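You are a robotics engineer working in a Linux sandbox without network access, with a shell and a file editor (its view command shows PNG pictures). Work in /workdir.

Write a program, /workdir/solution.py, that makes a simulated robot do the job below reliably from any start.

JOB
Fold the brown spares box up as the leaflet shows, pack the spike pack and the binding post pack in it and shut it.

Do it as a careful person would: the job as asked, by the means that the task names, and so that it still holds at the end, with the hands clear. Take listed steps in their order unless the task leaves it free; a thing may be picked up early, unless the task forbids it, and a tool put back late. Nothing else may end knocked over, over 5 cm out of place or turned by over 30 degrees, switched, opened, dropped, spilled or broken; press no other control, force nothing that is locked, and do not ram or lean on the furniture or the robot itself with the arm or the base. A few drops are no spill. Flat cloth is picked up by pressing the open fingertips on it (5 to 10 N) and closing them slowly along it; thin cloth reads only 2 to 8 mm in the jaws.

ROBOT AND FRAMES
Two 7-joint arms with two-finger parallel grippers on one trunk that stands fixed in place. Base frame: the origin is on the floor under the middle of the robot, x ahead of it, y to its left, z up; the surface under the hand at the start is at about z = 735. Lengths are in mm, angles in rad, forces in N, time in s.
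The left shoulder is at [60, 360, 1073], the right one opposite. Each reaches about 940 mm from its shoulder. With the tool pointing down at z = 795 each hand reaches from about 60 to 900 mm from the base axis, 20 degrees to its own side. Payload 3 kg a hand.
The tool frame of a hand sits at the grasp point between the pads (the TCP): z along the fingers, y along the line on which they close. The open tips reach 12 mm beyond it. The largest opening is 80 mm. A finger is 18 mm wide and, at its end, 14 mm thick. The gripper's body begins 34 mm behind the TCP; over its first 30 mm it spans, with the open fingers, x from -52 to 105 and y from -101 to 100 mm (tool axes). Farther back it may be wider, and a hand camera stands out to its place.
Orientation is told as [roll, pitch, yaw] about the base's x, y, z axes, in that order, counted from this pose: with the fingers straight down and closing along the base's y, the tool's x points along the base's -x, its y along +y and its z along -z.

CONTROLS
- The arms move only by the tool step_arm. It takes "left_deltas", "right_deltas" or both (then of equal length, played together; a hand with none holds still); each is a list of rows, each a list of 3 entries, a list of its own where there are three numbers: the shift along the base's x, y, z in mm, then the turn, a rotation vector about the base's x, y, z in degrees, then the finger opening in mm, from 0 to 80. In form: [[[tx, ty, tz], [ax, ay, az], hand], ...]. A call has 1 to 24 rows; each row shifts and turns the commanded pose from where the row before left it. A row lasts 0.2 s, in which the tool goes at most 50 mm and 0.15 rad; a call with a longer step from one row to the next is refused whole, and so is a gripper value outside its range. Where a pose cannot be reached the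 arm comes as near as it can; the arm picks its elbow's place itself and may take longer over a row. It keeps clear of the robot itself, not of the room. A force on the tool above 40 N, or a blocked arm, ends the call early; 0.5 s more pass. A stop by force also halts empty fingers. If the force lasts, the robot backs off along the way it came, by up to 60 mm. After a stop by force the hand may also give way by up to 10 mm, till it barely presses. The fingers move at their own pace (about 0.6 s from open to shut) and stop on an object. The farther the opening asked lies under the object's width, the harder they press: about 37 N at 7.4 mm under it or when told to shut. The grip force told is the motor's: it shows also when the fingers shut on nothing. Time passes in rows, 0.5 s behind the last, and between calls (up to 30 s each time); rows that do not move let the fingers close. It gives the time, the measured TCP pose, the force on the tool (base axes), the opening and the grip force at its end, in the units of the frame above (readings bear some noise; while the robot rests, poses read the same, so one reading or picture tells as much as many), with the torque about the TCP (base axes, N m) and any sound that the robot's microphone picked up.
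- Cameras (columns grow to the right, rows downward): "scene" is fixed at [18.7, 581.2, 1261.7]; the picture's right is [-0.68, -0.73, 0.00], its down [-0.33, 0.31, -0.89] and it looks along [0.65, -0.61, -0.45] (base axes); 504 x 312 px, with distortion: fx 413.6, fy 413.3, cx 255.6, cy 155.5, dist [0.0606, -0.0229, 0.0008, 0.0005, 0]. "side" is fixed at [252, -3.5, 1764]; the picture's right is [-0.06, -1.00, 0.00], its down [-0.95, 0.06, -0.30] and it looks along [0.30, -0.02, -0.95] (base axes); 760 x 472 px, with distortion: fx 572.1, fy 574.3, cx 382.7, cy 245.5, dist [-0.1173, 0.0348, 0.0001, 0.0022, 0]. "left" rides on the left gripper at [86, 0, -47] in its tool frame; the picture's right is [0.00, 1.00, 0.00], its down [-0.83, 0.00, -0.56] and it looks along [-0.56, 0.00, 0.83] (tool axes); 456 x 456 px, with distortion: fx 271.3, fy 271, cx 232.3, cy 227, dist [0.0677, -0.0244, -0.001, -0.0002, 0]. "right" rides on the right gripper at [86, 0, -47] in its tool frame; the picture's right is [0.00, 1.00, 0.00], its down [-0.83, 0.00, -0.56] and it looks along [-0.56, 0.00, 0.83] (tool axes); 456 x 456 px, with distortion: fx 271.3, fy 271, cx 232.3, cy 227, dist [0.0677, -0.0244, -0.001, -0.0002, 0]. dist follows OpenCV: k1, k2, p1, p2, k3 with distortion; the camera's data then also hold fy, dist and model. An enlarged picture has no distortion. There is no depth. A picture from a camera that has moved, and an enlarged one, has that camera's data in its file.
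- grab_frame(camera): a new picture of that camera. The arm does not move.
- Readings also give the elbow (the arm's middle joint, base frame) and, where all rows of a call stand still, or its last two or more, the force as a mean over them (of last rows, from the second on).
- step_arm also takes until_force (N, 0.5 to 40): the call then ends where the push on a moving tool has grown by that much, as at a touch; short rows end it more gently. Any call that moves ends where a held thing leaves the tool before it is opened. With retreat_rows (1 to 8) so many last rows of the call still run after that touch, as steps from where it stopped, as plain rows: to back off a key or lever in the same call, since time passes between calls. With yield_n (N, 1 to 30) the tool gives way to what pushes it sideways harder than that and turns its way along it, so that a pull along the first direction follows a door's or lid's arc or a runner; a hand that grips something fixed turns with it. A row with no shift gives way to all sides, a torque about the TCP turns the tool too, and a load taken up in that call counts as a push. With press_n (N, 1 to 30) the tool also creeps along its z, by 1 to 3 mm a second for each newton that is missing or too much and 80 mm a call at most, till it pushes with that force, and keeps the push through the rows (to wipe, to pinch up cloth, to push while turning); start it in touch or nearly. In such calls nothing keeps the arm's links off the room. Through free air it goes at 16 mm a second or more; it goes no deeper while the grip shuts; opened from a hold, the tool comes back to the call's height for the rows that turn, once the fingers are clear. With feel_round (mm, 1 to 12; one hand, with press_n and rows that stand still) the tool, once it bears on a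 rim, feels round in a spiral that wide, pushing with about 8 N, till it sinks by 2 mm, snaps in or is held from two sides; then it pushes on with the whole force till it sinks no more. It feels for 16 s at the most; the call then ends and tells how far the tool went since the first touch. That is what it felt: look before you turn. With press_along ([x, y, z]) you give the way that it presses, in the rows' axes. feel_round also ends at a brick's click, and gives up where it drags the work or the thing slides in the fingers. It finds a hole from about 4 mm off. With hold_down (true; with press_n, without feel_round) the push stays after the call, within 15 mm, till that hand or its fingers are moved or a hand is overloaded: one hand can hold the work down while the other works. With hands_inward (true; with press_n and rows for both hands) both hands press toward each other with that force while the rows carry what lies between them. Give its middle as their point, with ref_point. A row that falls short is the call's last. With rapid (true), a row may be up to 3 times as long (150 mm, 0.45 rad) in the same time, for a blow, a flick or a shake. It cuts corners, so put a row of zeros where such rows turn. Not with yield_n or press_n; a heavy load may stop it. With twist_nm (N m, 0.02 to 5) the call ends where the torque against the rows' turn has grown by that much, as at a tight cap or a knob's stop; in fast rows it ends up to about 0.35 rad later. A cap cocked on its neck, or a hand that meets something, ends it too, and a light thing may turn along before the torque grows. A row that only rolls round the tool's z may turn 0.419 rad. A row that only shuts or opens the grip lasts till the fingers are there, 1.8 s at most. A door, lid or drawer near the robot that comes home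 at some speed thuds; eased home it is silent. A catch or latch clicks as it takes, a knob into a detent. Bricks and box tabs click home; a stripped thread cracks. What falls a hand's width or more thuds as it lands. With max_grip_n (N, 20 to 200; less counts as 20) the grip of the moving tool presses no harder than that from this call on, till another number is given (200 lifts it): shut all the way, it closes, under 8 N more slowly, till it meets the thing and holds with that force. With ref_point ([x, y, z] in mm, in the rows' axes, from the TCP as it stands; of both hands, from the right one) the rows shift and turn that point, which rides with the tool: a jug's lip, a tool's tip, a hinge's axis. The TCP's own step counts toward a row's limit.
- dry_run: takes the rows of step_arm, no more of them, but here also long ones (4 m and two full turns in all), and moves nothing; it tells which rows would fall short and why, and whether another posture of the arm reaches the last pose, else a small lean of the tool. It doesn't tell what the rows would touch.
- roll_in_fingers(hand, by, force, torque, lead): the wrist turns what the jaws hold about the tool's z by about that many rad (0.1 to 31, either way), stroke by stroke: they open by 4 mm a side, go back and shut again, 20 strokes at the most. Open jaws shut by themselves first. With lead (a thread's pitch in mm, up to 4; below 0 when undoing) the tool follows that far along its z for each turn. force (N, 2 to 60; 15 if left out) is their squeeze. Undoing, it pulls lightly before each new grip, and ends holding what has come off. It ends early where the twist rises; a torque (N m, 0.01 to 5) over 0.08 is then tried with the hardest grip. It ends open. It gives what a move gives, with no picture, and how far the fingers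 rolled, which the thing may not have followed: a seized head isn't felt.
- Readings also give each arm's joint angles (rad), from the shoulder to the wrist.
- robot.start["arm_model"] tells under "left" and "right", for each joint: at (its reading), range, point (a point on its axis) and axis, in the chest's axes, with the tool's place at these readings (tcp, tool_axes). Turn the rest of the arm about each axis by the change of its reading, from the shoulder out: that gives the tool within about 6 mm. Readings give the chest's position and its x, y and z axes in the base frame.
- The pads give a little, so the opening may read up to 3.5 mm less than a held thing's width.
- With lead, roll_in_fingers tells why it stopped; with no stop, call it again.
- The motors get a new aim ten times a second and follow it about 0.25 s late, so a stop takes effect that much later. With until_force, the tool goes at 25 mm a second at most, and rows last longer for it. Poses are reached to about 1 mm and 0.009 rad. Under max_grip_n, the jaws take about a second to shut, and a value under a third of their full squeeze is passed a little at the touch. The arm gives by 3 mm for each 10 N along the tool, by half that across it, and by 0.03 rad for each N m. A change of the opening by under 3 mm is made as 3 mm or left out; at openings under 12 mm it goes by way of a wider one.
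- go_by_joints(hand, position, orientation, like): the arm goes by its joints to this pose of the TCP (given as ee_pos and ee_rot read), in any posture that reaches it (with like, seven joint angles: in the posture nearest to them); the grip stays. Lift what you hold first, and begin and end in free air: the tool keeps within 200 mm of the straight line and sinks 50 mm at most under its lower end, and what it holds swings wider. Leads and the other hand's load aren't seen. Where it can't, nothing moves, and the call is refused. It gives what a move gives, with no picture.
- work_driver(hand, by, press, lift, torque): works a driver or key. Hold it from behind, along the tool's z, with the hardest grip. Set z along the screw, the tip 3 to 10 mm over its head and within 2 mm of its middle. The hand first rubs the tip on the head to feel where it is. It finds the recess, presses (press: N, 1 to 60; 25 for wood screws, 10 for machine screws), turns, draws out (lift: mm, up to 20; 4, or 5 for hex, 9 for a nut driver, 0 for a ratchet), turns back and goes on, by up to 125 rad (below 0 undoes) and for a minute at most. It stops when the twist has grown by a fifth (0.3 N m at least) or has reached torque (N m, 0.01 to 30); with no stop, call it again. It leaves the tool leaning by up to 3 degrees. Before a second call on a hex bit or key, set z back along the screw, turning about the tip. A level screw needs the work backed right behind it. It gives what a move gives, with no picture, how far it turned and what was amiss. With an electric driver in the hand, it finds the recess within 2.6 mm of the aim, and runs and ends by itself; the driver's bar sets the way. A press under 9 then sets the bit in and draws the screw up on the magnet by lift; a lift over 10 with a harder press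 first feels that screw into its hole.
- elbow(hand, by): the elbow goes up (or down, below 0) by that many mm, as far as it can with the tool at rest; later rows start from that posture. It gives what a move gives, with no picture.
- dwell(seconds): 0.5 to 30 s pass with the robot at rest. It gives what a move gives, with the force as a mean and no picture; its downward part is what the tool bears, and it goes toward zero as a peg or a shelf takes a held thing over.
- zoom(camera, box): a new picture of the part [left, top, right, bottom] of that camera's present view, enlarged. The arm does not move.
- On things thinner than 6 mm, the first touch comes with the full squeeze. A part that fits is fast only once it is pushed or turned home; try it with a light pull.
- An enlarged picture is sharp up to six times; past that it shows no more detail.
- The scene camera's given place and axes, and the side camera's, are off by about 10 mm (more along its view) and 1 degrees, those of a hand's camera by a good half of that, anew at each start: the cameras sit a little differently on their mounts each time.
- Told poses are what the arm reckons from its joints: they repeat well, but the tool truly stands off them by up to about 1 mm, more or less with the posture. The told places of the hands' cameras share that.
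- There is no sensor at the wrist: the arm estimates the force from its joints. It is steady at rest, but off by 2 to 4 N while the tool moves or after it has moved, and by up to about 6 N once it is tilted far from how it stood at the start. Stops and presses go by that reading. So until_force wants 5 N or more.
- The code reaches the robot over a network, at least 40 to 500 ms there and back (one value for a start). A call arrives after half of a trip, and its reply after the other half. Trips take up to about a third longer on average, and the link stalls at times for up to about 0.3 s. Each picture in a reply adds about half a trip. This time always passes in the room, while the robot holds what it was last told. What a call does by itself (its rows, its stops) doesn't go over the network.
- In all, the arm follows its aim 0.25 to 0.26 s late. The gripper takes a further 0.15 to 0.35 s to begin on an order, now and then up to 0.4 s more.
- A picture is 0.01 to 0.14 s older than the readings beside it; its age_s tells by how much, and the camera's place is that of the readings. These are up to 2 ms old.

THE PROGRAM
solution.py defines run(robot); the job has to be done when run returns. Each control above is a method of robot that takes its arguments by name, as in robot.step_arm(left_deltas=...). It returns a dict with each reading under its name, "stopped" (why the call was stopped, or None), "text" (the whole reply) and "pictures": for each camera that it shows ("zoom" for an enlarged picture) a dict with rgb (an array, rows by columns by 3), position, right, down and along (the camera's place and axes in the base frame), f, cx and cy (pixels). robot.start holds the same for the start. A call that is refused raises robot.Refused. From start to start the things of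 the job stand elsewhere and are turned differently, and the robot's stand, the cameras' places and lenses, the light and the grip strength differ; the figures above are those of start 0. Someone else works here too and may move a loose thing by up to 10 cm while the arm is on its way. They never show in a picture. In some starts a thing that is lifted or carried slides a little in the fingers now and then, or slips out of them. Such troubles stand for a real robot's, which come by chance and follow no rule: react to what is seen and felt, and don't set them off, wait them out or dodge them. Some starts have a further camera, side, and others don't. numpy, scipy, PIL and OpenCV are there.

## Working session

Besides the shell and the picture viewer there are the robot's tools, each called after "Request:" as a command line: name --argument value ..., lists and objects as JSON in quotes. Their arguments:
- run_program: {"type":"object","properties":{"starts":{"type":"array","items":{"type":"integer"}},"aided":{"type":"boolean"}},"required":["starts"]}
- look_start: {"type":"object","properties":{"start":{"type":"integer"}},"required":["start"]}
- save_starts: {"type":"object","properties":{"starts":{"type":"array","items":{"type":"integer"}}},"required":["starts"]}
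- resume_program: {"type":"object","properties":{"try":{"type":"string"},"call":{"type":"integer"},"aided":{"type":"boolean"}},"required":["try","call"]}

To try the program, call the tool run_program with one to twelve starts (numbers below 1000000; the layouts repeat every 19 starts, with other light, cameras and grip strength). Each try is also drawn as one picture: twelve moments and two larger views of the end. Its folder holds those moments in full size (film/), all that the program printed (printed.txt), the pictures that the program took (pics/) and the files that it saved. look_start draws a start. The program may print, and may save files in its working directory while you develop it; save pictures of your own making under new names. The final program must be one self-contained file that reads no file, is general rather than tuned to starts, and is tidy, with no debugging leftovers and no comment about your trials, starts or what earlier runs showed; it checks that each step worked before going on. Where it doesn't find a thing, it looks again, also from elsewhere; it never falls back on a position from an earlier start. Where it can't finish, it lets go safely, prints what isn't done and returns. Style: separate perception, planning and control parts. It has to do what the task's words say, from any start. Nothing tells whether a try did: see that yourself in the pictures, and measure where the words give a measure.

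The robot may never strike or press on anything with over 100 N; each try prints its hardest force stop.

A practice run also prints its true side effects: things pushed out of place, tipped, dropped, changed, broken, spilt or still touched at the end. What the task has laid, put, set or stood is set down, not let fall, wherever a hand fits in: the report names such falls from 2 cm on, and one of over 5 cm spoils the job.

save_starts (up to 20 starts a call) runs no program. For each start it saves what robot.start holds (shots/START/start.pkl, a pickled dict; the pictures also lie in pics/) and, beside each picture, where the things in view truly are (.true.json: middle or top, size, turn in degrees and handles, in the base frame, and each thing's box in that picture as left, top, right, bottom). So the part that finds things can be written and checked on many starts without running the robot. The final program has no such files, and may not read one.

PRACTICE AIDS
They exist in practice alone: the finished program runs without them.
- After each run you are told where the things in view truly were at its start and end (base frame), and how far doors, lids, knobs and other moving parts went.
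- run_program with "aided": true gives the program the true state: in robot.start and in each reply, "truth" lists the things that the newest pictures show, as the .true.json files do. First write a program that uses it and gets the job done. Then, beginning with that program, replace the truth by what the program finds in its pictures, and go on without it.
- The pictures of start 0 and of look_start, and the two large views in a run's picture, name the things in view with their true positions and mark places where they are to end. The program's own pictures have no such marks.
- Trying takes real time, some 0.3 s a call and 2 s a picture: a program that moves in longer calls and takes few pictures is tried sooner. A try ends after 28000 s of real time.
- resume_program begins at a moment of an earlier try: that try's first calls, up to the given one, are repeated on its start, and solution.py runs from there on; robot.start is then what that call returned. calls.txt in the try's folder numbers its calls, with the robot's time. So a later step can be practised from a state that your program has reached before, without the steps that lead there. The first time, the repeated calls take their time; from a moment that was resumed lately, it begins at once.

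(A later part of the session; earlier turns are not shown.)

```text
truly, at the end (base frame, mm): brown spares box middle [591.0, -94.0, 736.0], turned 179.0 degrees; spike pack middle [623.0, -73.0, 749.0], turned -91.0 degrees; brown spares box inside top [591.0, -95.0, 738.0], turned 179.0 degrees; binding post pack middle [560.0, -123.0, 749.0], turned 89.0 degrees; brown spares box right front ear middle [530.0, -9.0, 762.0], turned to 89.6 degrees (shut 90.0, open 0.0); brown spares box wall top middle [593.0, -10.0, 788.0], turned to 84.7 degrees (shut 90.0, open 0.0); brown spares box right side middle [499.0, -92.0, 762.0], turned to 89.6 degrees (shut 90.0, open 0.0); brown spares box right lid wing middle [504.0, -96.0, 765.0], turned to 91.0 degrees (shut 90.0, open 0.0); brown spares box front wall middle [593.0, -7.0, 762.0], turned to 89.5 degrees (shut 90.0, open 0.0); brown spares box inner wall middle [593.0, -14.0, 763.0], turned to 94.5 degrees (shut 90.0, open 0.0); brown spares box lid flap middle [593.0, -19.0, 761.0], turned to 85.5 degrees (shut 90.0, open 0.0); brown spares box lid middle [591.0, -101.0, 785.0], turned to 94.3 degrees (shut 90.0, open 0.0); brown spares box left front ear middle [655.0, -12.0, 762.0], turned to 89.6 degrees (shut 90.0, open 0.0); brown spares box right back ear middle [526.0, -176.0, 762.0], turned to 89.5 degrees (shut 90.0, open 0.0); brown spares box back wall middle [589.0, -181.0, 762.0], turned to 87.6 degrees (shut 90.0, open 0.0); brown spares box left lid wing middle [678.0, -100.0, 765.0], turned to 90.0 degrees (shut 90.0, open 0.0)
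truly, parts that move: brown spares box back wall turns from 90 (shut) to 0 (open) degrees: -0 at the start, -0.8 to 91.3 on the way, 87.6 at the end; brown spares box lid turns from 90 (shut) to 0 (open) degrees: 0 at the start, -1.8 to 94.3 on the way, 94.3 at the end; brown spares box right back ear turns from 90 (shut) to 0 (open) degrees: 0 at the start, -69 to 149.5 on the way, 89.5 at the end; brown spares box right lid wing turns from 90 (shut) to 0 (open) degrees: 0 at the start, 0 to 164.7 on the way, 91 at the end; brown spares box inner wall turns from 90 (shut) to 0 (open) degrees: -0 at the start, -1.4 to 110.9 on the way, 94.5 at the end; brown spares box left lid wing turns from 90 (shut) to 0 (open) degrees: 0 at the start, 0 to 161.4 on the way, 90 at the end; brown spares box left back ear turns from 90 (shut) to 0 (open) degrees: 0 at the start, -43.7 to 152.4 on the way, 89.5 at the end; brown spares box lid flap turns from 90 (shut) to 0 (open) degrees: 0 at the start, 0 to 109.9 on the way, 85.5 at the end
laying out: stopped in row 5 (left hand): the force on the tool changed by as much as was asked; the commanded pose now lies on the row's line, as far along as the tool got
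folding the far side: stopped in row 1 (right hand): the force on the tool passed its limit at 40 N (the readings are from after the stop); the commanded pose is now the measured one
locking the front wall: forced
folding the flap: stopped in row 2 (left hand): the force on the tool passed its limit at 40 N (the readings are from after the stop); the commanded pose is now the measured one
DONE 1032.2

start 415: the program ran to its end; ended at 880 s after 389 calls; force stops 0; side effects: none; picture: runs/091_start415/film.png
truly, at the start (base frame, mm): brown spares box middle [587.0, -109.0, 736.0], turned -177.0 degrees; spike pack middle [449.0, 266.0, 746.0], turned 14.0 degrees; brown spares box inside top [587.0, -110.0, 738.0], turned -177.0 degrees; binding post pack middle [653.0, 179.0, 746.0], turned 167.0 degrees; brown spares box right side middle [470.0, -114.0, 736.0], turned to 0.0 degrees (shut 90.0, open 0.0); brown spares box right back ear middle [475.0, -226.0, 736.0], turned to 0.0 degrees (shut 90.0, open 0.0); brown spares box back wall middle [592.0, -221.0, 736.0], turned to -0.0 degrees (shut 90.0, open 0.0); brown spares box right front ear middle [465.0, -2.0, 736.0], turned to -0.0 degrees (shut 90.0, open 0.0); brown spares box front wall middle [582.0, 3.0, 736.0], turned to -0.0 degrees (shut 90.0, open 0.0); brown spares box left side middle [704.0, -104.0, 736.0], turned to 0.0 degrees (shut 90.0, open 0.0); brown spares box right lid wing middle [490.0, -336.0, 736.0], turned to 0.0 degrees (shut 90.0, open 0.0); brown spares box lid middle [597.0, -328.0, 736.0], turned to 0.0 degrees (shut 90.0, open 0.0); brown spares box left back ear middle [709.0, -215.0, 736.0], turned to 0.0 degrees (shut 90.0, open 0.0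); oak diffuser block middle [530.0, 495.0, 760.0], turned -85.0 degrees; brown spares box wall top middle [581.0, 32.0, 736.0], turned to -0.0 degrees (shut 90.0, open 0.0); brown spares box inner wall middle [580.0, 61.0, 736.0], turned to -0.0 degrees (shut 90.0, open 0.0)
truly, at the end (base frame, mm): brown spares box middle [541.0, -142.0, 736.0], turned 178.0 degrees; spike pack middle [573.0, -125.0, 749.0], turned -92.0 degrees; brown spares box inside top [541.0, -143.0, 738.0], turned 178.0 degrees; binding post pack middle [510.0, -175.0, 749.0], turned 88.0 degrees; brown spares box right front ear middle [482.0, -56.0, 762.0], turned to 89.6 degrees (shut 90.0, open 0.0); brown spares box wall top middle [544.0, -58.0, 788.0], turned to 84.7 degrees (shut 90.0, open 0.0); brown spares box right side middle [450.0, -139.0, 762.0], turned to 89.9 degrees (shut 90.0, open 0.0); brown spares box right lid wing middle [455.0, -144.0, 765.0], turned to 91.4 degrees (shut 90.0, open 0.0); brown spares box front wall middle [544.0, -55.0, 762.0], turned to 89.5 degrees (shut 90.0, open 0.0); brown spares box inner wall middle [544.0, -62.0, 763.0], turned to 94.5 degrees (shut 90.0, open 0.0); brown spares box lid flap middle [543.0, -67.0, 761.0], turned to 85.5 degrees (shut 90.0, open 0.0); brown spares box lid middle [541.0, -149.0, 785.0], turned to 94.2 degrees (shut 90.0, open 0.0); brown spares box left front ear middle [606.0, -60.0, 762.0], turned to 89.6 degrees (shut 90.0, open 0.0); brown spares box right back ear middle [476.0, -223.0, 762.0], turned to 89.5 degrees (shut 90.0, open 0.0); brown spares box back wall middle [539.0, -229.0, 762.0], turned to 87.7 degrees (shut 90.0, open 0.0); brown spares box left lid wing middle [625.0, -149.0, 765.0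], turned to 97.7 degrees (shut 90.0, open 0.0)
truly, parts that move: brown spares box right side turns from 90 (shut) to 0 (open) degrees: 0 at the start, 0 to 159.7 on the way, 89.9 at the end; brown spares box right back ear turns from 90 (shut) to 0 (open) degrees: 0 at the start, -69.9 to 150.4 on the way, 89.5 at the end; brown spares box back wall turns from 90 (shut) to 0 (open) degrees: -0 at the start, -0.4 to 91.3 on the way, 87.7 at the end; brown spares box right front ear turns from 90 (shut) to 0 (open) degrees: -0 at the start, -69.5 to 145.8 on the way, 89.6 at the end; brown spares box front wall turns from 90 (shut) to 0 (open) degrees: -0 at the start, -0.1 to 90.6 on the way, 89.5 at the end; brown spares box left side turns from 90 (shut) to 0 (open) degrees: 0 at the start, 0 to 159.6 on the way, 89.7 at the end; brown spares box right lid wing turns from 90 (shut) to 0 (open) degrees: 0 at the start, 0 to 164.1 on the way, 91.4 at the end; brown spares box lid turns from 90 (shut) to 0 (open) degrees: 0 at the start, -1.2 to 94.2 on the way, 94.2 at the end
DONE 876.4

start 416: the program ran to its end; ended at 993 s after 438 calls; force stops 0; side effects: none; picture: runs/091_start416/film.png
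truly, at the start (base frame, mm): brown spares box middle [498.0, -148.0, 736.0], turned 175.0 degrees; spike pack middle [663.0, 117.0, 746.0], turned 39.0 degrees; brown spares box inside top [498.0, -149.0, 738.0], turned 175.0 degrees; binding post pack middle [524.0, 103.0, 746.0], turned -177.0 degrees; cherry diffuser block middle [655.0, 395.0, 775.0], turned -86.0 degrees; brown spares box left back ear middle [605.0, -269.0, 736.0], turned to 0.0 degrees (shut 90.0, open 0.0); brown spares box back wall middle [488.0, -259.0, 736.0], turned to -0.0 degrees (shut 90.0, open 0.0); oak diffuser block middle [530.0, 395.0, 760.0], turned -85.0 degrees; brown spares box left side middle [615.0, -157.0, 736.0], turned to 0.0 degrees (shut 90.0, open 0.0); brown spares box left lid wing middle [586.0, -378.0, 736.0], turned to 0.0 degrees (shut 90.0, open 0.0); brown spares box lid middle [479.0, -366.0, 736.0], turned to 0.0 degrees (shut 90.0, open 0.0); oak diffuser block middle [530.0, 475.0, 780.0], turned -90.0 degrees; walnut diffuser block middle [655.0, 475.0, 765.0], turned -89.0 degrees; brown spares box right back ear middle [372.0, -249.0, 736.0], turned to 0.0 degrees (shut 90.0, open 0.0); brown spares box left front ear middle [624.0, -45.0, 736.0], turned to -0.0 degrees (shut 90.0, open 0.0); brown spares box right side middle [381.0, -138.0, 736.0], turned to -0.0 degrees (shut 90.0, open 0.0)
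truly, at the end (base frame, mm): brown spares box middle [541.0, -97.0, 736.0], turned 179.0 degrees; spike pack middle [578.0, -72.0, 749.0], turned -90.0 degrees; brown spares box inside top [541.0, -98.0, 738.0], turned 179.0 degrees; binding post pack middle [512.0, -85.0, 749.0], turned 88.0 degrees; brown spares box right front ear middle [481.0, -12.0, 762.0], turned to 89.6 degrees (shut 90.0, open 0.0); brown spares box wall top middle [543.0, -13.0, 788.0], turned to 85.2 degrees (shut 90.0, open 0.0); brown spares box right side middle [450.0, -95.0, 762.0], turned to 90.1 degrees (shut 90.0, open 0.0); brown spares box right lid wing middle [454.0, -99.0, 764.0], turned to 88.1 degrees (shut 90.0, open 0.0); brown spares box front wall middle [543.0, -10.0, 762.0], turned to 89.5 degrees (shut 90.0, open 0.0); brown spares box inner wall middle [543.0, -17.0, 763.0], turned to 94.0 degrees (shut 90.0, open 0.0); brown spares box lid flap middle [543.0, -21.0, 760.0], turned to 85.2 degrees (shut 90.0, open 0.0); brown spares box lid middle [541.0, -104.0, 784.0], turned to 94.6 degrees (shut 90.0, open 0.0); brown spares box left front ear middle [605.0, -15.0, 762.0], turned to 89.6 degrees (shut 90.0, open 0.0); brown spares box right back ear middle [477.0, -179.0, 762.0], turned to 89.5 degrees (shut 90.0, open 0.0); brown spares box back wall middle [539.0, -184.0, 762.0], turned to 87.7 degrees (shut 90.0, open 0.0); brown spares box left lid wing middle [628.0, -103.0, 764.0], turned to 89.5 degrees (shut 90.0, open 0.0)
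truly, parts that move: brown spares box left back ear turns from 90 (shut) to 0 (open) degrees: 0 at the start, -57.8 to 152.3 on the way, 89.5 at the end; brown spares box back wall turns from 90 (shut) to 0 (open) degrees: -0 at the start, -0.8 to 91.2 on the way, 87.7 at the end; brown spares box left side turns from 90 (shut) to 0 (open) degrees: 0 at the start, 0 to 156.5 on the way, 89.9 at the end; brown spares box left lid wing turns from 90 (shut) to 0 (open) degrees: 0 at the start, 0 to 163.7 on the way, 89.5 at the end; brown spares box lid turns from 90 (shut) to 0 (open) degrees: 0 at the start, -1.1 to 94.6 on the way, 94.6 at the end; brown spares box right back ear turns from 90 (shut) to 0 (open) degrees: 0 at the start, -71 to 148.5 on the way, 89.5 at the end; brown spares box left front ear turns from 90 (shut) to 0 (open) degrees: -0 at the start, -57.5 to 144.6 on the way, 89.6 at the end; brown spares box right side turns from 90 (shut) to 0 (open) degrees: -0 at the start, -0 to 160.1 on the way, 90.1 at the end
DONE 988.3

start 417: the program ran to its end; ended at 972 s after 483 calls; force stops 0; side effects: none; picture: runs/091_start417/film.png
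truly, at the start (base frame, mm): brown spares box middle [682.0, -202.0, 736.0], turned -176.0 degrees; spike pack middle [712.0, 129.0, 746.0], turned 34.0 degrees; brown spares box inside top [682.0, -204.0, 738.0], turned -176.0 degrees; binding post pack middle [576.0, 70.0, 746.0], turned -38.0 degrees; brown spares box right back ear middle [572.0, -321.0, 736.0], turned to 0.0 degrees (shut 90.0, open 0.0); brown spares box back wall middle [689.0, -314.0, 736.0], turned to -0.0 degrees (shut 90.0, open 0.0); brown spares box right side middle [565.0, -210.0, 736.0], turned to 0.0 degrees (shut 90.0, open 0.0); oak diffuser block middle [630.0, 345.0, 760.0], turned -85.0 degrees; brown spares box right lid wing middle [589.0, -431.0, 736.0], turned to 0.0 degrees (shut 90.0, open 0.0); brown spares box lid middle [696.0, -421.0, 736.0], turned to 0.0 degrees (shut 90.0, open 0.0); oak diffuser block middle [630.0, 425.0, 780.0], turned -90.0 degrees; cherry diffuser block middle [755.0, 345.0, 775.0], turned -86.0 degrees; brown spares box left back ear middle [806.0, -306.0, 736.0], turned to 0.0 degrees (shut 90.0, open 0.0); brown spares box right front ear middle [557.0, -98.0, 736.0], turned to -0.0 degrees (shut 90.0, open 0.0); brown spares box left side middle [798.0, -195.0, 736.0], turned to 0.0 degrees (shut 90.0, open 0.0); brown spares box left lid wing middle [803.0, -417.0, 736.0], turned to 0.0 degrees (shut 90.0, open 0.0)
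truly, at the end (base frame, mm): brown spares box middle [586.0, -64.0, 736.0], turned 179.0 degrees; spike pack middle [622.0, -49.0, 749.0], turned -91.0 degrees; brown spares box inside top [585.0, -66.0, 738.0], turned 179.0 degrees; binding post pack middle [556.0, -42.0, 749.0], turned -91.0 degrees; brown spares box right front ear middle [525.0, 21.0, 762.0], turned to 89.6 degrees (shut 90.0, open 0.0); brown spares box wall top middle [588.0, 19.0, 788.0], turned to 85.4 degrees (shut 90.0, open 0.0); brown spares box right side middle [494.0, -62.0, 762.0], turned to 90.1 degrees (shut 90.0, open 0.0); brown spares box right lid wing middle [498.0, -66.0, 765.0], turned to 90.0 degrees (shut 90.0, open 0.0); brown spares box front wall middle [588.0, 23.0, 762.0], turned to 89.5 degrees (shut 90.0, open 0.0); brown spares box inner wall middle [587.0, 16.0, 763.0], turned to 93.8 degrees (shut 90.0, open 0.0); brown spares box lid flap middle [587.0, 11.0, 761.0], turned to 85.5 degrees (shut 90.0, open 0.0); brown spares box lid middle [585.0, -71.0, 785.0], turned to 94.3 degrees (shut 90.0, open 0.0); brown spares box left front ear middle [650.0, 18.0, 762.0], turned to 89.6 degrees (shut 90.0, open 0.0); brown spares box right back ear middle [521.0, -146.0, 762.0], turned to 89.5 degrees (shut 90.0, open 0.0); brown spares box back wall middle [583.0, -152.0, 762.0], turned to 87.6 degrees (shut 90.0, open 0.0); brown spares box left lid wing middle [671.0, -71.0, 765.0], turned to 93.0 degrees (shut 90.0, open 0.0)
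truly, parts that move: brown spares box right back ear turns from 90 (shut) to 0 (open) degrees: 0 at the start, -70.8 to 149.5 on the way, 89.5 at the end; brown spares box back wall turns from 90 (shut) to 0 (open) degrees: -0 at the start, -0.9 to 91.3 on the way, 87.6 at the end; brown spares box right side turns from 90 (shut) to 0 (open) degrees: 0 at the start, -0.1 to 160 on the way, 90.1 at the end; brown spares box right lid wing turns from 90 (shut) to 0 (open) degrees: 0 at the start, 0 to 163.5 on the way, 90 at the end; brown spares box lid turns from 90 (shut) to 0 (open) degrees: 0 at the start, -1.1 to 94.3 on the way, 94.3 at the end; brown spares box left back ear turns from 90 (shut) to 0 (open) degrees: 0 at the start, -47.7 to 149.8 on the way, 89.5 at the end; brown spares box right front ear turns from 90 (shut) to 0 (open) degrees: -0 at the start, -70.5 to 146.3 on the way, 89.6 at the end; brown spares box left side turns from 90 (shut) to 0 (open) degrees: 0 at the start, 0 to 153.5 on the way, 90.1 at the end
locking the front wall: forced
DONE 969.8

start 418: the program ran to its end; ended at 1043 s after 513 calls; force stops 1, the hardest at 40 N; side effects: none; picture: runs/091_start418/film.png
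truly, at the start (base frame, mm): brown spares box middle [650.0, -81.0, 736.0], turned 177.0 degrees; spike pack middle [758.0, 241.0, 746.0], turned 121.0 degrees; brown spares box inside top [650.0, -83.0, 738.0], turned 177.0 degrees; binding post pack middle [526.0, 225.0, 746.0], turned 146.0 degrees; brown spares box right back ear middle [526.0, -186.0, 736.0], turned to 0.0 degrees (shut 90.0, open 0.0); brown spares box right side middle [533.0, -74.0, 736.0], turned to 0.0 degrees (shut 90.0, open 0.0); brown spares box right lid wing middle [530.0, -297.0, 736.0], turned to 0.0 degrees (shut 90.0, open 0.0); brown spares box back wall middle [643.0, -193.0, 736.0], turned to -0.0 degrees (shut 90.0, open 0.0); brown spares box lid middle [637.0, -300.0, 736.0], turned to 0.0 degrees (shut 90.0, open 0.0); brown spares box right front ear middle [540.0, 38.0, 736.0], turned to -0.0 degrees (shut 90.0, open 0.0); brown spares box lid flap middle [630.0, -402.0, 736.0], turned to 0.0 degrees (shut 90.0, open 0.0); brown spares box front wall middle [656.0, 31.0, 736.0], turned to -0.0 degrees (shut 90.0, open 0.0); oak diffuser block middle [580.0, 545.0, 760.0], turned -85.0 degrees; brown spares box left back ear middle [760.0, -199.0, 736.0], turned to 0.0 degrees (shut 90.0, open 0.0); brown spares box left lid wing middle [743.0, -309.0, 736.0], turned to 0.0 degrees (shut 90.0, open 0.0); cherry diffuser block middle [705.0, 545.0, 775.0], turned -86.0 degrees
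truly, at the end (base frame, mm): brown spares box middle [590.0, -57.0, 736.0], turned 179.0 degrees; spike pack middle [626.0, -36.0, 749.0], turned 89.0 degrees; brown spares box inside top [590.0, -59.0, 738.0], turned 179.0 degrees; binding post pack middle [560.0, -38.0, 749.0], turned 90.0 degrees; brown spares box right front ear middle [529.0, 27.0, 762.0], turned to 89.6 degrees (shut 90.0, open 0.0); brown spares box wall top middle [592.0, 26.0, 788.0], turned to 83.5 degrees (shut 90.0, open 0.0); brown spares box right side middle [498.0, -56.0, 762.0], turned to 89.8 degrees (shut 90.0, open 0.0); brown spares box right lid wing middle [504.0, -60.0, 765.0], turned to 91.8 degrees (shut 90.0, open 0.0); brown spares box front wall middle [592.0, 30.0, 762.0], turned to 89.5 degrees (shut 90.0, open 0.0); brown spares box inner wall middle [592.0, 22.0, 763.0], turned to 95.7 degrees (shut 90.0, open 0.0); brown spares box lid flap middle [591.0, 18.0, 762.0], turned to 85.8 degrees (shut 90.0, open 0.0); brown spares box lid middle [590.0, -64.0, 785.0], turned to 94.0 degrees (shut 90.0, open 0.0); brown spares box left front ear middle [654.0, 25.0, 762.0], turned to 89.6 degrees (shut 90.0, open 0.0); brown spares box right back ear middle [526.0, -140.0, 762.0], turned to 89.5 degrees (shut 90.0, open 0.0); brown spares box back wall middle [588.0, -145.0, 762.0], turned to 87.7 degrees (shut 90.0, open 0.0); brown spares box left lid wing middle [674.0, -63.0, 765.0], turned to 97.8 degrees (shut 90.0, open 0.0)
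truly, parts that move: brown spares box right back ear turns from 90 (shut) to 0 (open) degrees: 0 at the start, -65.5 to 148.9 on the way, 89.5 at the end; brown spares box right side turns from 90 (shut) to 0 (open) degrees: 0 at the start, 0 to 158.4 on the way, 89.8 at the end; brown spares box right lid wing turns from 90 (shut) to 0 (open) degrees: 0 at the start, 0 to 163 on the way, 91.8 at the end; brown spares box back wall turns from 90 (shut) to 0 (open) degrees: -0 at the start, -0.9 to 91.3 on the way, 87.7 at the end; brown spares box lid turns from 90 (shut) to 0 (open) degrees: 0 at the start, -1.2 to 94 on the way, 94 at the end; brown spares box right front ear turns from 90 (shut) to 0 (open) degrees: -0 at the start, -65.2 to 145.8 on the way, 89.6 at the end; brown spares box lid flap turns from 90 (shut) to 0 (open) degrees: 0 at the start, 0 to 112.2 on the way, 85.8 at the end; brown spares box front wall turns from 90 (shut) to 0 (open) degrees: -0 at the start, -1.4 to 90.6 on the way, 89.5 at the end
folding the near wing: stopped in row 15 (right hand): the force on the tool passed its limit at 40 N (the readings are from after the stop); the commanded pose is now the measured one
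DONE 1041.0

start 419: the program ran to its end; ended at 977 s after 472 calls; force stops 0; side effects: none; picture: runs/091_start419/film.png
truly, at the start (base frame, mm): brown spares box middle [686.0, -162.0, 736.0], turned 163.0 degrees; spike pack middle [844.0, 124.0, 746.0], turned -135.0 degrees; brown spares box inside top [685.0, -163.0, 738.0], turned 163.0 degrees; binding post pack middle [633.0, 112.0, 746.0], turned 3.0 degrees; brown spares box right back ear middle [541.0, -234.0, 736.0], turned to 0.0 degrees (shut 90.0, open 0.0); brown spares box right side middle [574.0, -127.0, 736.0], turned to 0.0 degrees (shut 90.0, open 0.0); brown spares box right lid wing middle [517.0, -343.0, 736.0], turned to 0.0 degrees (shut 90.0, open 0.0); oak diffuser block middle [680.0, 395.0, 760.0], turned -85.0 degrees; brown spares box back wall middle [652.0, -269.0, 736.0], turned to -0.0 degrees (shut 90.0, open 0.0); oak diffuser block middle [680.0, 475.0, 780.0], turned -90.0 degrees; brown spares box lid middle [620.0, -371.0, 736.0], turned to 0.0 degrees (shut 90.0, open 0.0); brown spares box right front ear middle [607.0, -20.0, 736.0], turned to -0.0 degrees (shut 90.0, open 0.0); cherry diffuser block middle [805.0, 395.0, 775.0], turned -86.0 degrees; brown spares box lid flap middle [590.0, -469.0, 736.0], turned to 0.0 degrees (shut 90.0, open 0.0); brown spares box front wall middle [719.0, -55.0, 736.0], turned to -0.0 degrees (shut 90.0, open 0.0); brown spares box left back ear middle [764.0, -303.0, 736.0], turned to 0.0 degrees (shut 90.0, open 0.0)
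truly, at the end (base frame, mm): brown spares box middle [635.0, -7.0, 736.0], turned 178.0 degrees; spike pack middle [674.0, 14.0, 749.0], turned 88.0 degrees; brown spares box inside top [635.0, -9.0, 738.0], turned 178.0 degrees; binding post pack middle [607.0, 14.0, 749.0], turned -92.0 degrees; brown spares box right front ear middle [575.0, 78.0, 762.0], turned to 89.6 degrees (shut 90.0, open 0.0); brown spares box wall top middle [637.0, 76.0, 788.0], turned to 85.1 degrees (shut 90.0, open 0.0); brown spares box right side middle [544.0, -5.0, 762.0], turned to 90.3 degrees (shut 90.0, open 0.0); brown spares box right lid wing middle [551.0, -9.0, 764.0], turned to 98.7 degrees (shut 90.0, open 0.0); brown spares box front wall middle [637.0, 80.0, 762.0], turned to 89.5 degrees (shut 90.0, open 0.0); brown spares box inner wall middle [637.0, 72.0, 763.0], turned to 94.1 degrees (shut 90.0, open 0.0); brown spares box lid flap middle [637.0, 68.0, 760.0], turned to 85.1 degrees (shut 90.0, open 0.0); brown spares box lid middle [635.0, -14.0, 784.0], turned to 94.6 degrees (shut 90.0, open 0.0); brown spares box left front ear middle [699.0, 74.0, 762.0], turned to 89.6 degrees (shut 90.0, open 0.0); brown spares box back wall middle [633.0, -95.0, 762.0], turned to 87.7 degrees (shut 90.0, open 0.0); brown spares box left lid wing middle [722.0, -14.0, 764.0], turned to 89.7 degrees (shut 90.0, open 0.0); brown spares box left side middle [726.0, -10.0, 762.0], turned to 90.0 degrees (shut 90.0, open 0.0)
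truly, parts that move: brown spares box right back ear turns from 90 (shut) to 0 (open) degrees: 0 at the start, -69.2 to 151 on the way, 89.5 at the end; brown spares box right side turns from 90 (shut) to 0 (open) degrees: 0 at the start, -0.1 to 159.5 on the way, 90.3 at the end; brown spares box right lid wing turns from 90 (shut) to 0 (open) degrees: 0 at the start, 0 to 172 on the way, 98.7 at the end; brown spares box back wall turns from 90 (shut) to 0 (open) degrees: -0 at the start, -0.4 to 91.2 on the way, 87.7 at the end; brown spares box lid turns from 90 (shut) to 0 (open) degrees: 0 at the start, -1.3 to 94.6 on the way, 94.6 at the end; brown spares box right front ear turns from 90 (shut) to 0 (open) degrees: -0 at the start, -68.8 to 144.6 on the way, 89.6 at the end; brown spares box lid flap turns from 90 (shut) to 0 (open) degrees: 0 at the start, 0 to 113 on the way, 85.1 at the end; brown spares box front wall turns from 90 (shut) to 0 (open) degrees: -0 at the start, -0.7 to 90.6 on the way, 89.5 at the end
DONE 974.1

start 422: the program ran to its end; ended at 972 s after 472 calls; force stops 2, the hardest at 40 N; side effects: none; picture: runs/091_start422/film.png
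truly, at the start (base frame, mm): brown spares box middle [514.0, -276.0, 736.0], turned 151.0 degrees; spike pack middle [533.0, 135.0, 746.0], turned -153.0 degrees; brown spares box inside top [513.0, -277.0, 738.0], turned 151.0 degrees; binding post pack middle [560.0, 37.0, 746.0], turned 142.0 degrees; brown spares box left back ear middle [562.0, -430.0, 736.0], turned to 0.0 degrees (shut 90.0, open 0.0); brown spares box left side middle [616.0, -332.0, 736.0], turned to 0.0 degrees (shut 90.0, open 0.0); brown spares box back wall middle [459.0, -374.0, 736.0], turned to -0.0 degrees (shut 90.0, open 0.0); brown spares box left lid wing middle [499.0, -522.0, 736.0], turned to 0.0 degrees (shut 90.0, open 0.0); brown spares box left front ear middle [670.0, -234.0, 736.0], turned to -0.0 degrees (shut 90.0, open 0.0); brown spares box lid middle [408.0, -468.0, 736.0], turned to 0.0 degrees (shut 90.0, open 0.0); leaflet middle [820.0, -512.0, 868.0], turned -89.0 degrees; brown spares box front wall middle [568.0, -177.0, 736.0], turned to -0.0 degrees (shut 90.0, open 0.0); brown spares box right back ear middle [357.0, -317.0, 736.0], turned to 0.0 degrees (shut 90.0, open 0.0); brown spares box right side middle [411.0, -219.0, 736.0], turned to 0.0 degrees (shut 90.0, open 0.0); brown spares box wall top middle [582.0, -152.0, 736.0], turned to -0.0 degrees (shut 90.0, open 0.0); brown spares box inner wall middle [596.0, -127.0, 736.0], turned to -0.0 degrees (shut 90.0, open 0.0)
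truly, at the end (base frame, mm): brown spares box middle [510.0, -130.0, 736.0], turned 180.0 degrees; spike pack middle [547.0, -105.0, 749.0], turned 90.0 degrees; brown spares box inside top [510.0, -132.0, 738.0], turned 180.0 degrees; binding post pack middle [482.0, -108.0, 749.0], turned 90.0 degrees; brown spares box right front ear middle [448.0, -46.0, 762.0], turned to 89.6 degrees (shut 90.0, open 0.0); brown spares box wall top middle [511.0, -47.0, 788.0], turned to 84.6 degrees (shut 90.0, open 0.0); brown spares box right side middle [419.0, -130.0, 762.0], turned to 90.0 degrees (shut 90.0, open 0.0); brown spares box right lid wing middle [423.0, -134.0, 765.0], turned to 88.9 degrees (shut 90.0, open 0.0); brown spares box front wall middle [511.0, -43.0, 762.0], turned to 89.5 degrees (shut 90.0, open 0.0); brown spares box inner wall middle [511.0, -50.0, 763.0], turned to 94.5 degrees (shut 90.0, open 0.0); brown spares box lid flap middle [511.0, -55.0, 761.0], turned to 85.4 degrees (shut 90.0, open 0.0); brown spares box lid middle [510.0, -137.0, 785.0], turned to 94.4 degrees (shut 90.0, open 0.0); brown spares box left front ear middle [573.0, -47.0, 762.0], turned to 89.6 degrees (shut 90.0, open 0.0); brown spares box right back ear middle [447.0, -213.0, 762.0], turned to 89.5 degrees (shut 90.0, open 0.0); brown spares box back wall middle [510.0, -218.0, 762.0], turned to 87.6 degrees (shut 90.0, open 0.0); brown spares box left side middle [602.0, -131.0, 762.0], turned to 89.8 degrees (shut 90.0, open 0.0)
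truly, parts that move: brown spares box left back ear turns from 90 (shut) to 0 (open) degrees: 0 at the start, -41.7 to 148.5 on the way, 89.5 at the end; brown spares box left side turns from 90 (shut) to 0 (open) degrees: 0 at the start, 0 to 151.8 on the way, 89.8 at the end; brown spares box back wall turns from 90 (shut) to 0 (open) degrees: -0 at the start, -0.8 to 91.2 on the way, 87.6 at the end; brown spares box left lid wing turns from 90 (shut) to 0 (open) degrees: 0 at the start, 0 to 159.5 on the way, 89.4 at the end; brown spares box left front ear turns from 90 (shut) to 0 (open) degrees: -0 at the start, -41.3 to 144.7 on the way, 89.6 at the end; brown spares box lid turns from 90 (shut) to 0 (open) degrees: 0 at the start, -2.2 to 94.4 on the way, 94.4 at the end; brown spares box front wall turns from 90 (shut) to 0 (open) degrees: -0 at the start, -0.1 to 90.7 on the way, 89.5 at the end; brown spares box right back ear turns from 90 (shut) to 0 (open) degrees: 0 at the start, -70.3 to 149.1 on the way, 89.5 at the end
laying out: stopped in row 15 (right hand): the force on the tool passed its limit at 40 N (the readings are from after the stop); the commanded pose is now the measured one
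folding the flap: stopped in row 13 (left hand): the force on the tool passed its limit at 40 N (the readings are from after the stop); the commanded pose is now the measured one
DONE 969.6

start 423: the program ran to its end; ended at 981 s after 446 calls; force stops 0; side effects: none; picture: runs/091_start423/film.png
truly, at the start (base frame, mm): brown spares box middle [476.0, -204.0, 736.0], turned -170.0 degrees; spike pack middle [511.0, 76.0, 746.0], turned 121.0 degrees; brown spares box inside top [476.0, -205.0, 738.0], turned -170.0 degrees; binding post pack middle [389.0, 77.0, 746.0], turned 69.0 degrees; brown spares box back wall middle [496.0, -314.0, 736.0], turned to -0.0 degrees (shut 90.0, open 0.0); brown spares box right back ear middle [381.0, -335.0, 736.0], turned to 0.0 degrees (shut 90.0, open 0.0); brown spares box right side middle [361.0, -225.0, 736.0], turned to 0.0 degrees (shut 90.0, open 0.0); brown spares box left front ear middle [571.0, -72.0, 736.0], turned to -0.0 degrees (shut 90.0, open 0.0); brown spares box lid middle [515.0, -419.0, 736.0], turned to 0.0 degrees (shut 90.0, open 0.0); leaflet middle [811.0, 0.0, 868.0], turned 90.0 degrees; brown spares box left back ear middle [611.0, -293.0, 736.0], turned to 0.0 degrees (shut 90.0, open 0.0); brown spares box right lid wing middle [411.0, -442.0, 736.0], turned to 0.0 degrees (shut 90.0, open 0.0); brown spares box inner wall middle [445.0, -37.0, 736.0], turned to -0.0 degrees (shut 90.0, open 0.0); cherry diffuser block middle [605.0, 395.0, 775.0], turned -86.0 degrees; brown spares box left side middle [591.0, -183.0, 736.0], turned to 0.0 degrees (shut 90.0, open 0.0); brown spares box front wall middle [456.0, -93.0, 736.0], turned to -0.0 degrees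 (shut 90.0, open 0.0)
truly, at the end (base frame, mm): brown spares box middle [507.0, -127.0, 736.0], turned 179.0 degrees; spike pack middle [541.0, -104.0, 749.0], turned 89.0 degrees; brown spares box inside top [507.0, -129.0, 738.0], turned 179.0 degrees; binding post pack middle [476.0, -108.0, 749.0], turned 89.0 degrees; brown spares box right front ear middle [446.0, -43.0, 762.0], turned to 89.6 degrees (shut 90.0, open 0.0); brown spares box wall top middle [508.0, -43.0, 788.0], turned to 85.5 degrees (shut 90.0, open 0.0); brown spares box right side middle [416.0, -126.0, 762.0], turned to 89.8 degrees (shut 90.0, open 0.0); brown spares box right lid wing middle [421.0, -131.0, 765.0], turned to 91.1 degrees (shut 90.0, open 0.0); brown spares box front wall middle [508.0, -40.0, 762.0], turned to 89.5 degrees (shut 90.0, open 0.0); brown spares box inner wall middle [508.0, -47.0, 763.0], turned to 93.7 degrees (shut 90.0, open 0.0); brown spares box lid flap middle [508.0, -52.0, 761.0], turned to 85.5 degrees (shut 90.0, open 0.0); brown spares box lid middle [507.0, -134.0, 785.0], turned to 94.3 degrees (shut 90.0, open 0.0); brown spares box left front ear middle [570.0, -44.0, 762.0], turned to 89.6 degrees (shut 90.0, open 0.0); brown spares box right back ear middle [443.0, -210.0, 762.0], turned to 89.5 degrees (shut 90.0, open 0.0); brown spares box back wall middle [506.0, -215.0, 762.0], turned to 87.7 degrees (shut 90.0, open 0.0); brown spares box left lid wing middle [592.0, -132.0, 765.0], turned to 96.0 degrees (shut 90.0, open 0.0)
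truly, parts that move: brown spares box back wall turns from 90 (shut) to 0 (open) degrees: -0 at the start, -0.8 to 91.3 on the way, 87.7 at the end; brown spares box right back ear turns from 90 (shut) to 0 (open) degrees: 0 at the start, -71.3 to 150.1 on the way, 89.5 at the end; brown spares box right side turns from 90 (shut) to 0 (open) degrees: 0 at the start, 0 to 160.2 on the way, 89.8 at the end; brown spares box left front ear turns from 90 (shut) to 0 (open) degrees: -0 at the start, -68.1 to 144 on the way, 89.6 at the end; brown spares box lid turns from 90 (shut) to 0 (open) degrees: 0 at the start, -1.2 to 94.3 on the way, 94.3 at the end; brown spares box left back ear turns from 90 (shut) to 0 (open) degrees: 0 at the start, -68.4 to 149.6 on the way, 89.5 at the end; brown spares box right lid wing turns from 90 (shut) to 0 (open) degrees: 0 at the start, 0 to 164.7 on the way, 91.1 at the end; brown spares box inner wall turns from 90 (shut) to 0 (open) degrees: -0 at the start, -0.2 to 109.9 on the way, 93.7 at the end
DONE 978.2

start 424: the program ran to its end; ended at 842 s after 419 calls; force stops 0; side effects: none; picture: runs/091_start424/film.png
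truly, at the start (base frame, mm): brown spares box middle [590.0, -136.0, 736.0], turned 179.0 degrees; spike pack middle [610.0, 122.0, 746.0], turned -73.0 degrees; brown spares box inside top [590.0, -137.0, 738.0], turned 179.0 degrees; binding post pack middle [762.0, 206.0, 746.0], turned 168.0 degrees; brown spares box right back ear middle [471.0, -246.0, 736.0], turned to 0.0 degrees (shut 90.0, open 0.0); brown spares box back wall middle [588.0, -248.0, 736.0], turned to -0.0 degrees (shut 90.0, open 0.0); brown spares box right lid wing middle [479.0, -356.0, 736.0], turned to 0.0 degrees (shut 90.0, open 0.0); brown spares box lid middle [586.0, -355.0, 736.0], turned to 0.0 degrees (shut 90.0, open 0.0); brown spares box right side middle [472.0, -134.0, 736.0], turned to -0.0 degrees (shut 90.0, open 0.0); oak diffuser block middle [630.0, 445.0, 760.0], turned -85.0 degrees; brown spares box left back ear middle [705.0, -249.0, 736.0], turned to 0.0 degrees (shut 90.0, open 0.0); brown spares box left lid wing middle [693.0, -360.0, 736.0], turned to 0.0 degrees (shut 90.0, open 0.0); brown spares box lid flap middle [585.0, -457.0, 736.0], turned to 0.0 degrees (shut 90.0, open 0.0); brown spares box left side middle [707.0, -137.0, 736.0], turned to 0.0 degrees (shut 90.0, open 0.0); brown spares box right front ear middle [474.0, -21.0, 736.0], turned to -0.0 degrees (shut 90.0, open 0.0); brown spares box front wall middle [591.0, -23.0, 736.0], turned to -0.0 degrees (shut 90.0, open 0.0)
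truly, at the end (base frame, mm): brown spares box middle [585.0, -64.0, 736.0], turned 180.0 degrees; spike pack middle [620.0, -40.0, 749.0], turned -90.0 degrees; brown spares box inside top [585.0, -66.0, 738.0], turned 180.0 degrees; binding post pack middle [555.0, -42.0, 749.0], turned 90.0 degrees; brown spares box right front ear middle [524.0, 20.0, 762.0], turned to 89.6 degrees (shut 90.0, open 0.0); brown spares box wall top middle [586.0, 19.0, 788.0], turned to 87.7 degrees (shut 90.0, open 0.0); brown spares box right side middle [494.0, -64.0, 762.0], turned to 90.2 degrees (shut 90.0, open 0.0); brown spares box right lid wing middle [500.0, -68.0, 764.0], turned to 93.5 degrees (shut 90.0, open 0.0); brown spares box front wall middle [586.0, 23.0, 762.0], turned to 89.4 degrees (shut 90.0, open 0.0); brown spares box inner wall middle [586.0, 15.0, 763.0], turned to 91.5 degrees (shut 90.0, open 0.0); brown spares box lid flap middle [586.0, 11.0, 760.0], turned to 85.1 degrees (shut 90.0, open 0.0); brown spares box lid middle [585.0, -71.0, 784.0], turned to 94.6 degrees (shut 90.0, open 0.0); brown spares box left front ear middle [648.0, 19.0, 762.0], turned to 89.6 degrees (shut 90.0, open 0.0); brown spares box back wall middle [585.0, -152.0, 762.0], turned to 87.7 degrees (shut 90.0, open 0.0); brown spares box left lid wing middle [671.0, -69.0, 764.0], turned to 94.8 degrees (shut 90.0, open 0.0); brown spares box left side middle [677.0, -65.0, 762.0], turned to 89.9 degrees (shut 90.0, open 0.0)
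truly, parts that move: brown spares box right back ear turns from 90 (shut) to 0 (open) degrees: 0 at the start, -70.9 to 147.8 on the way, 89.5 at the end; brown spares box back wall turns from 90 (shut) to 0 (open) degrees: -0 at the start, -0.8 to 91.2 on the way, 87.7 at the end; brown spares box right lid wing turns from 90 (shut) to 0 (open) degrees: 0 at the start, 0 to 165.5 on the way, 93.5 at the end; brown spares box lid turns from 90 (shut) to 0 (open) degrees: 0 at the start, -1.2 to 94.6 on the way, 94.6 at the end; brown spares box right side turns from 90 (shut) to 0 (open) degrees: -0 at the start, -0 to 160 on the way, 90.2 at the end; brown spares box left back ear turns from 90 (shut) to 0 (open) degrees: 0 at the start, -59.7 to 149.1 on the way, 89.5 at the end; brown spares box left lid wing turns from 90 (shut) to 0 (open) degrees: 0 at the start, 0 to 162.6 on the way, 94.8 at the end; brown spares box lid flap turns from 90 (shut) to 0 (open) degrees: 0 at the start, 0 to 112.6 on the way, 85.1 at the end
DONE 838.7

start 427: the program ran to its end; ended at 1074 s after 456 calls; force stops 1, the hardest at 40 N; side effects: none; picture: runs/091_start427/film.png
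truly, at the start (base frame, mm): brown spares box middle [495.0, -193.0, 736.0], turned -169.0 degrees; spike pack middle [636.0, 62.0, 746.0], turned -97.0 degrees; brown spares box inside top [496.0, -195.0, 738.0], turned -169.0 degrees; binding post pack middle [552.0, 175.0, 746.0], turned 32.0 degrees; brown spares box lid middle [536.0, -409.0, 736.0], turned to 0.0 degrees (shut 90.0, open 0.0); brown spares box back wall middle [516.0, -304.0, 736.0], turned to -0.0 degrees (shut 90.0, open 0.0); brown spares box left lid wing middle [641.0, -393.0, 736.0], turned to 0.0 degrees (shut 90.0, open 0.0); brown spares box inner wall middle [464.0, -27.0, 736.0], turned to -0.0 degrees (shut 90.0, open 0.0); brown spares box left front ear middle [590.0, -61.0, 736.0], turned to -0.0 degrees (shut 90.0, open 0.0); brown spares box left back ear middle [631.0, -282.0, 736.0], turned to 0.0 degrees (shut 90.0, open 0.0); brown spares box wall top middle [470.0, -55.0, 736.0], turned to -0.0 degrees (shut 90.0, open 0.0); brown spares box right lid wing middle [431.0, -432.0, 736.0], turned to 0.0 degrees (shut 90.0, open 0.0); brown spares box lid flap middle [554.0, -510.0, 736.0], turned to 0.0 degrees (shut 90.0, open 0.0); brown spares box right back ear middle [401.0, -325.0, 736.0], turned to 0.0 degrees (shut 90.0, open 0.0); brown spares box front wall middle [475.0, -83.0, 736.0], turned to -0.0 degrees (shut 90.0, open 0.0); brown spares box left side middle [611.0, -172.0, 736.0], turned to 0.0 degrees (shut 90.0, open 0.0)
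truly, at the end (base frame, mm): brown spares box middle [542.0, -95.0, 736.0], turned 179.0 degrees; spike pack middle [579.0, -66.0, 749.0], turned -90.0 degrees; brown spares box inside top [542.0, -97.0, 738.0], turned 179.0 degrees; binding post pack middle [512.0, -70.0, 749.0], turned -91.0 degrees; brown spares box right front ear middle [481.0, -11.0, 762.0], turned to 89.6 degrees (shut 90.0, open 0.0); brown spares box wall top middle [543.0, -12.0, 788.0], turned to 85.3 degrees (shut 90.0, open 0.0); brown spares box right side middle [450.0, -94.0, 762.0], turned to 90.1 degrees (shut 90.0, open 0.0); brown spares box right lid wing middle [456.0, -98.0, 764.0], turned to 93.4 degrees (shut 90.0, open 0.0); brown spares box front wall middle [543.0, -9.0, 762.0], turned to 89.5 degrees (shut 90.0, open 0.0); brown spares box inner wall middle [543.0, -16.0, 763.0], turned to 93.9 degrees (shut 90.0, open 0.0); brown spares box lid flap middle [543.0, -20.0, 760.0], turned to 85.2 degrees (shut 90.0, open 0.0); brown spares box lid middle [542.0, -102.0, 784.0], turned to 94.6 degrees (shut 90.0, open 0.0); brown spares box left front ear middle [605.0, -13.0, 762.0], turned to 89.6 degrees (shut 90.0, open 0.0); brown spares box right back ear middle [477.0, -178.0, 762.0], turned to 89.5 degrees (shut 90.0, open 0.0); brown spares box back wall middle [540.0, -183.0, 762.0], turned to 87.7 degrees (shut 90.0, open 0.0); brown spares box left lid wing middle [628.0, -101.0, 764.0], turned to 92.2 degrees (shut 90.0, open 0.0)
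truly, parts that move: brown spares box lid turns from 90 (shut) to 0 (open) degrees: 0 at the start, -2.1 to 94.6 on the way, 94.6 at the end; brown spares box back wall turns from 90 (shut) to 0 (open) degrees: -0 at the start, -0.8 to 91.2 on the way, 87.7 at the end; brown spares box left lid wing turns from 90 (shut) to 0 (open) degrees: 0 at the start, 0 to 165.1 on the way, 92.2 at the end; brown spares box inner wall turns from 90 (shut) to 0 (open) degrees: -0 at the start, -0.4 to 109.7 on the way, 93.9 at the end; brown spares box left front ear turns from 90 (shut) to 0 (open) degrees: -0 at the start, -53.8 to 144.9 on the way, 89.6 at the end; brown spares box left back ear turns from 90 (shut) to 0 (open) degrees: 0 at the start, -54.1 to 152 on the way, 89.5 at the end; brown spares box wall top turns from 90 (shut) to 0 (open) degrees: -0 at the start, -0.4 to 98.4 on the way, 85.3 at the end; brown spares box right lid wing turns from 90 (shut) to 0 (open) degrees: 0 at the start, 0 to 164.2 on the way, 93.4 at the end
folding the flap: stopped in row 10 (left hand): the force on the tool passed its limit at 40 N (the readings are from after the stop); the commanded pose is now the measured one
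DONE 1071.4
```

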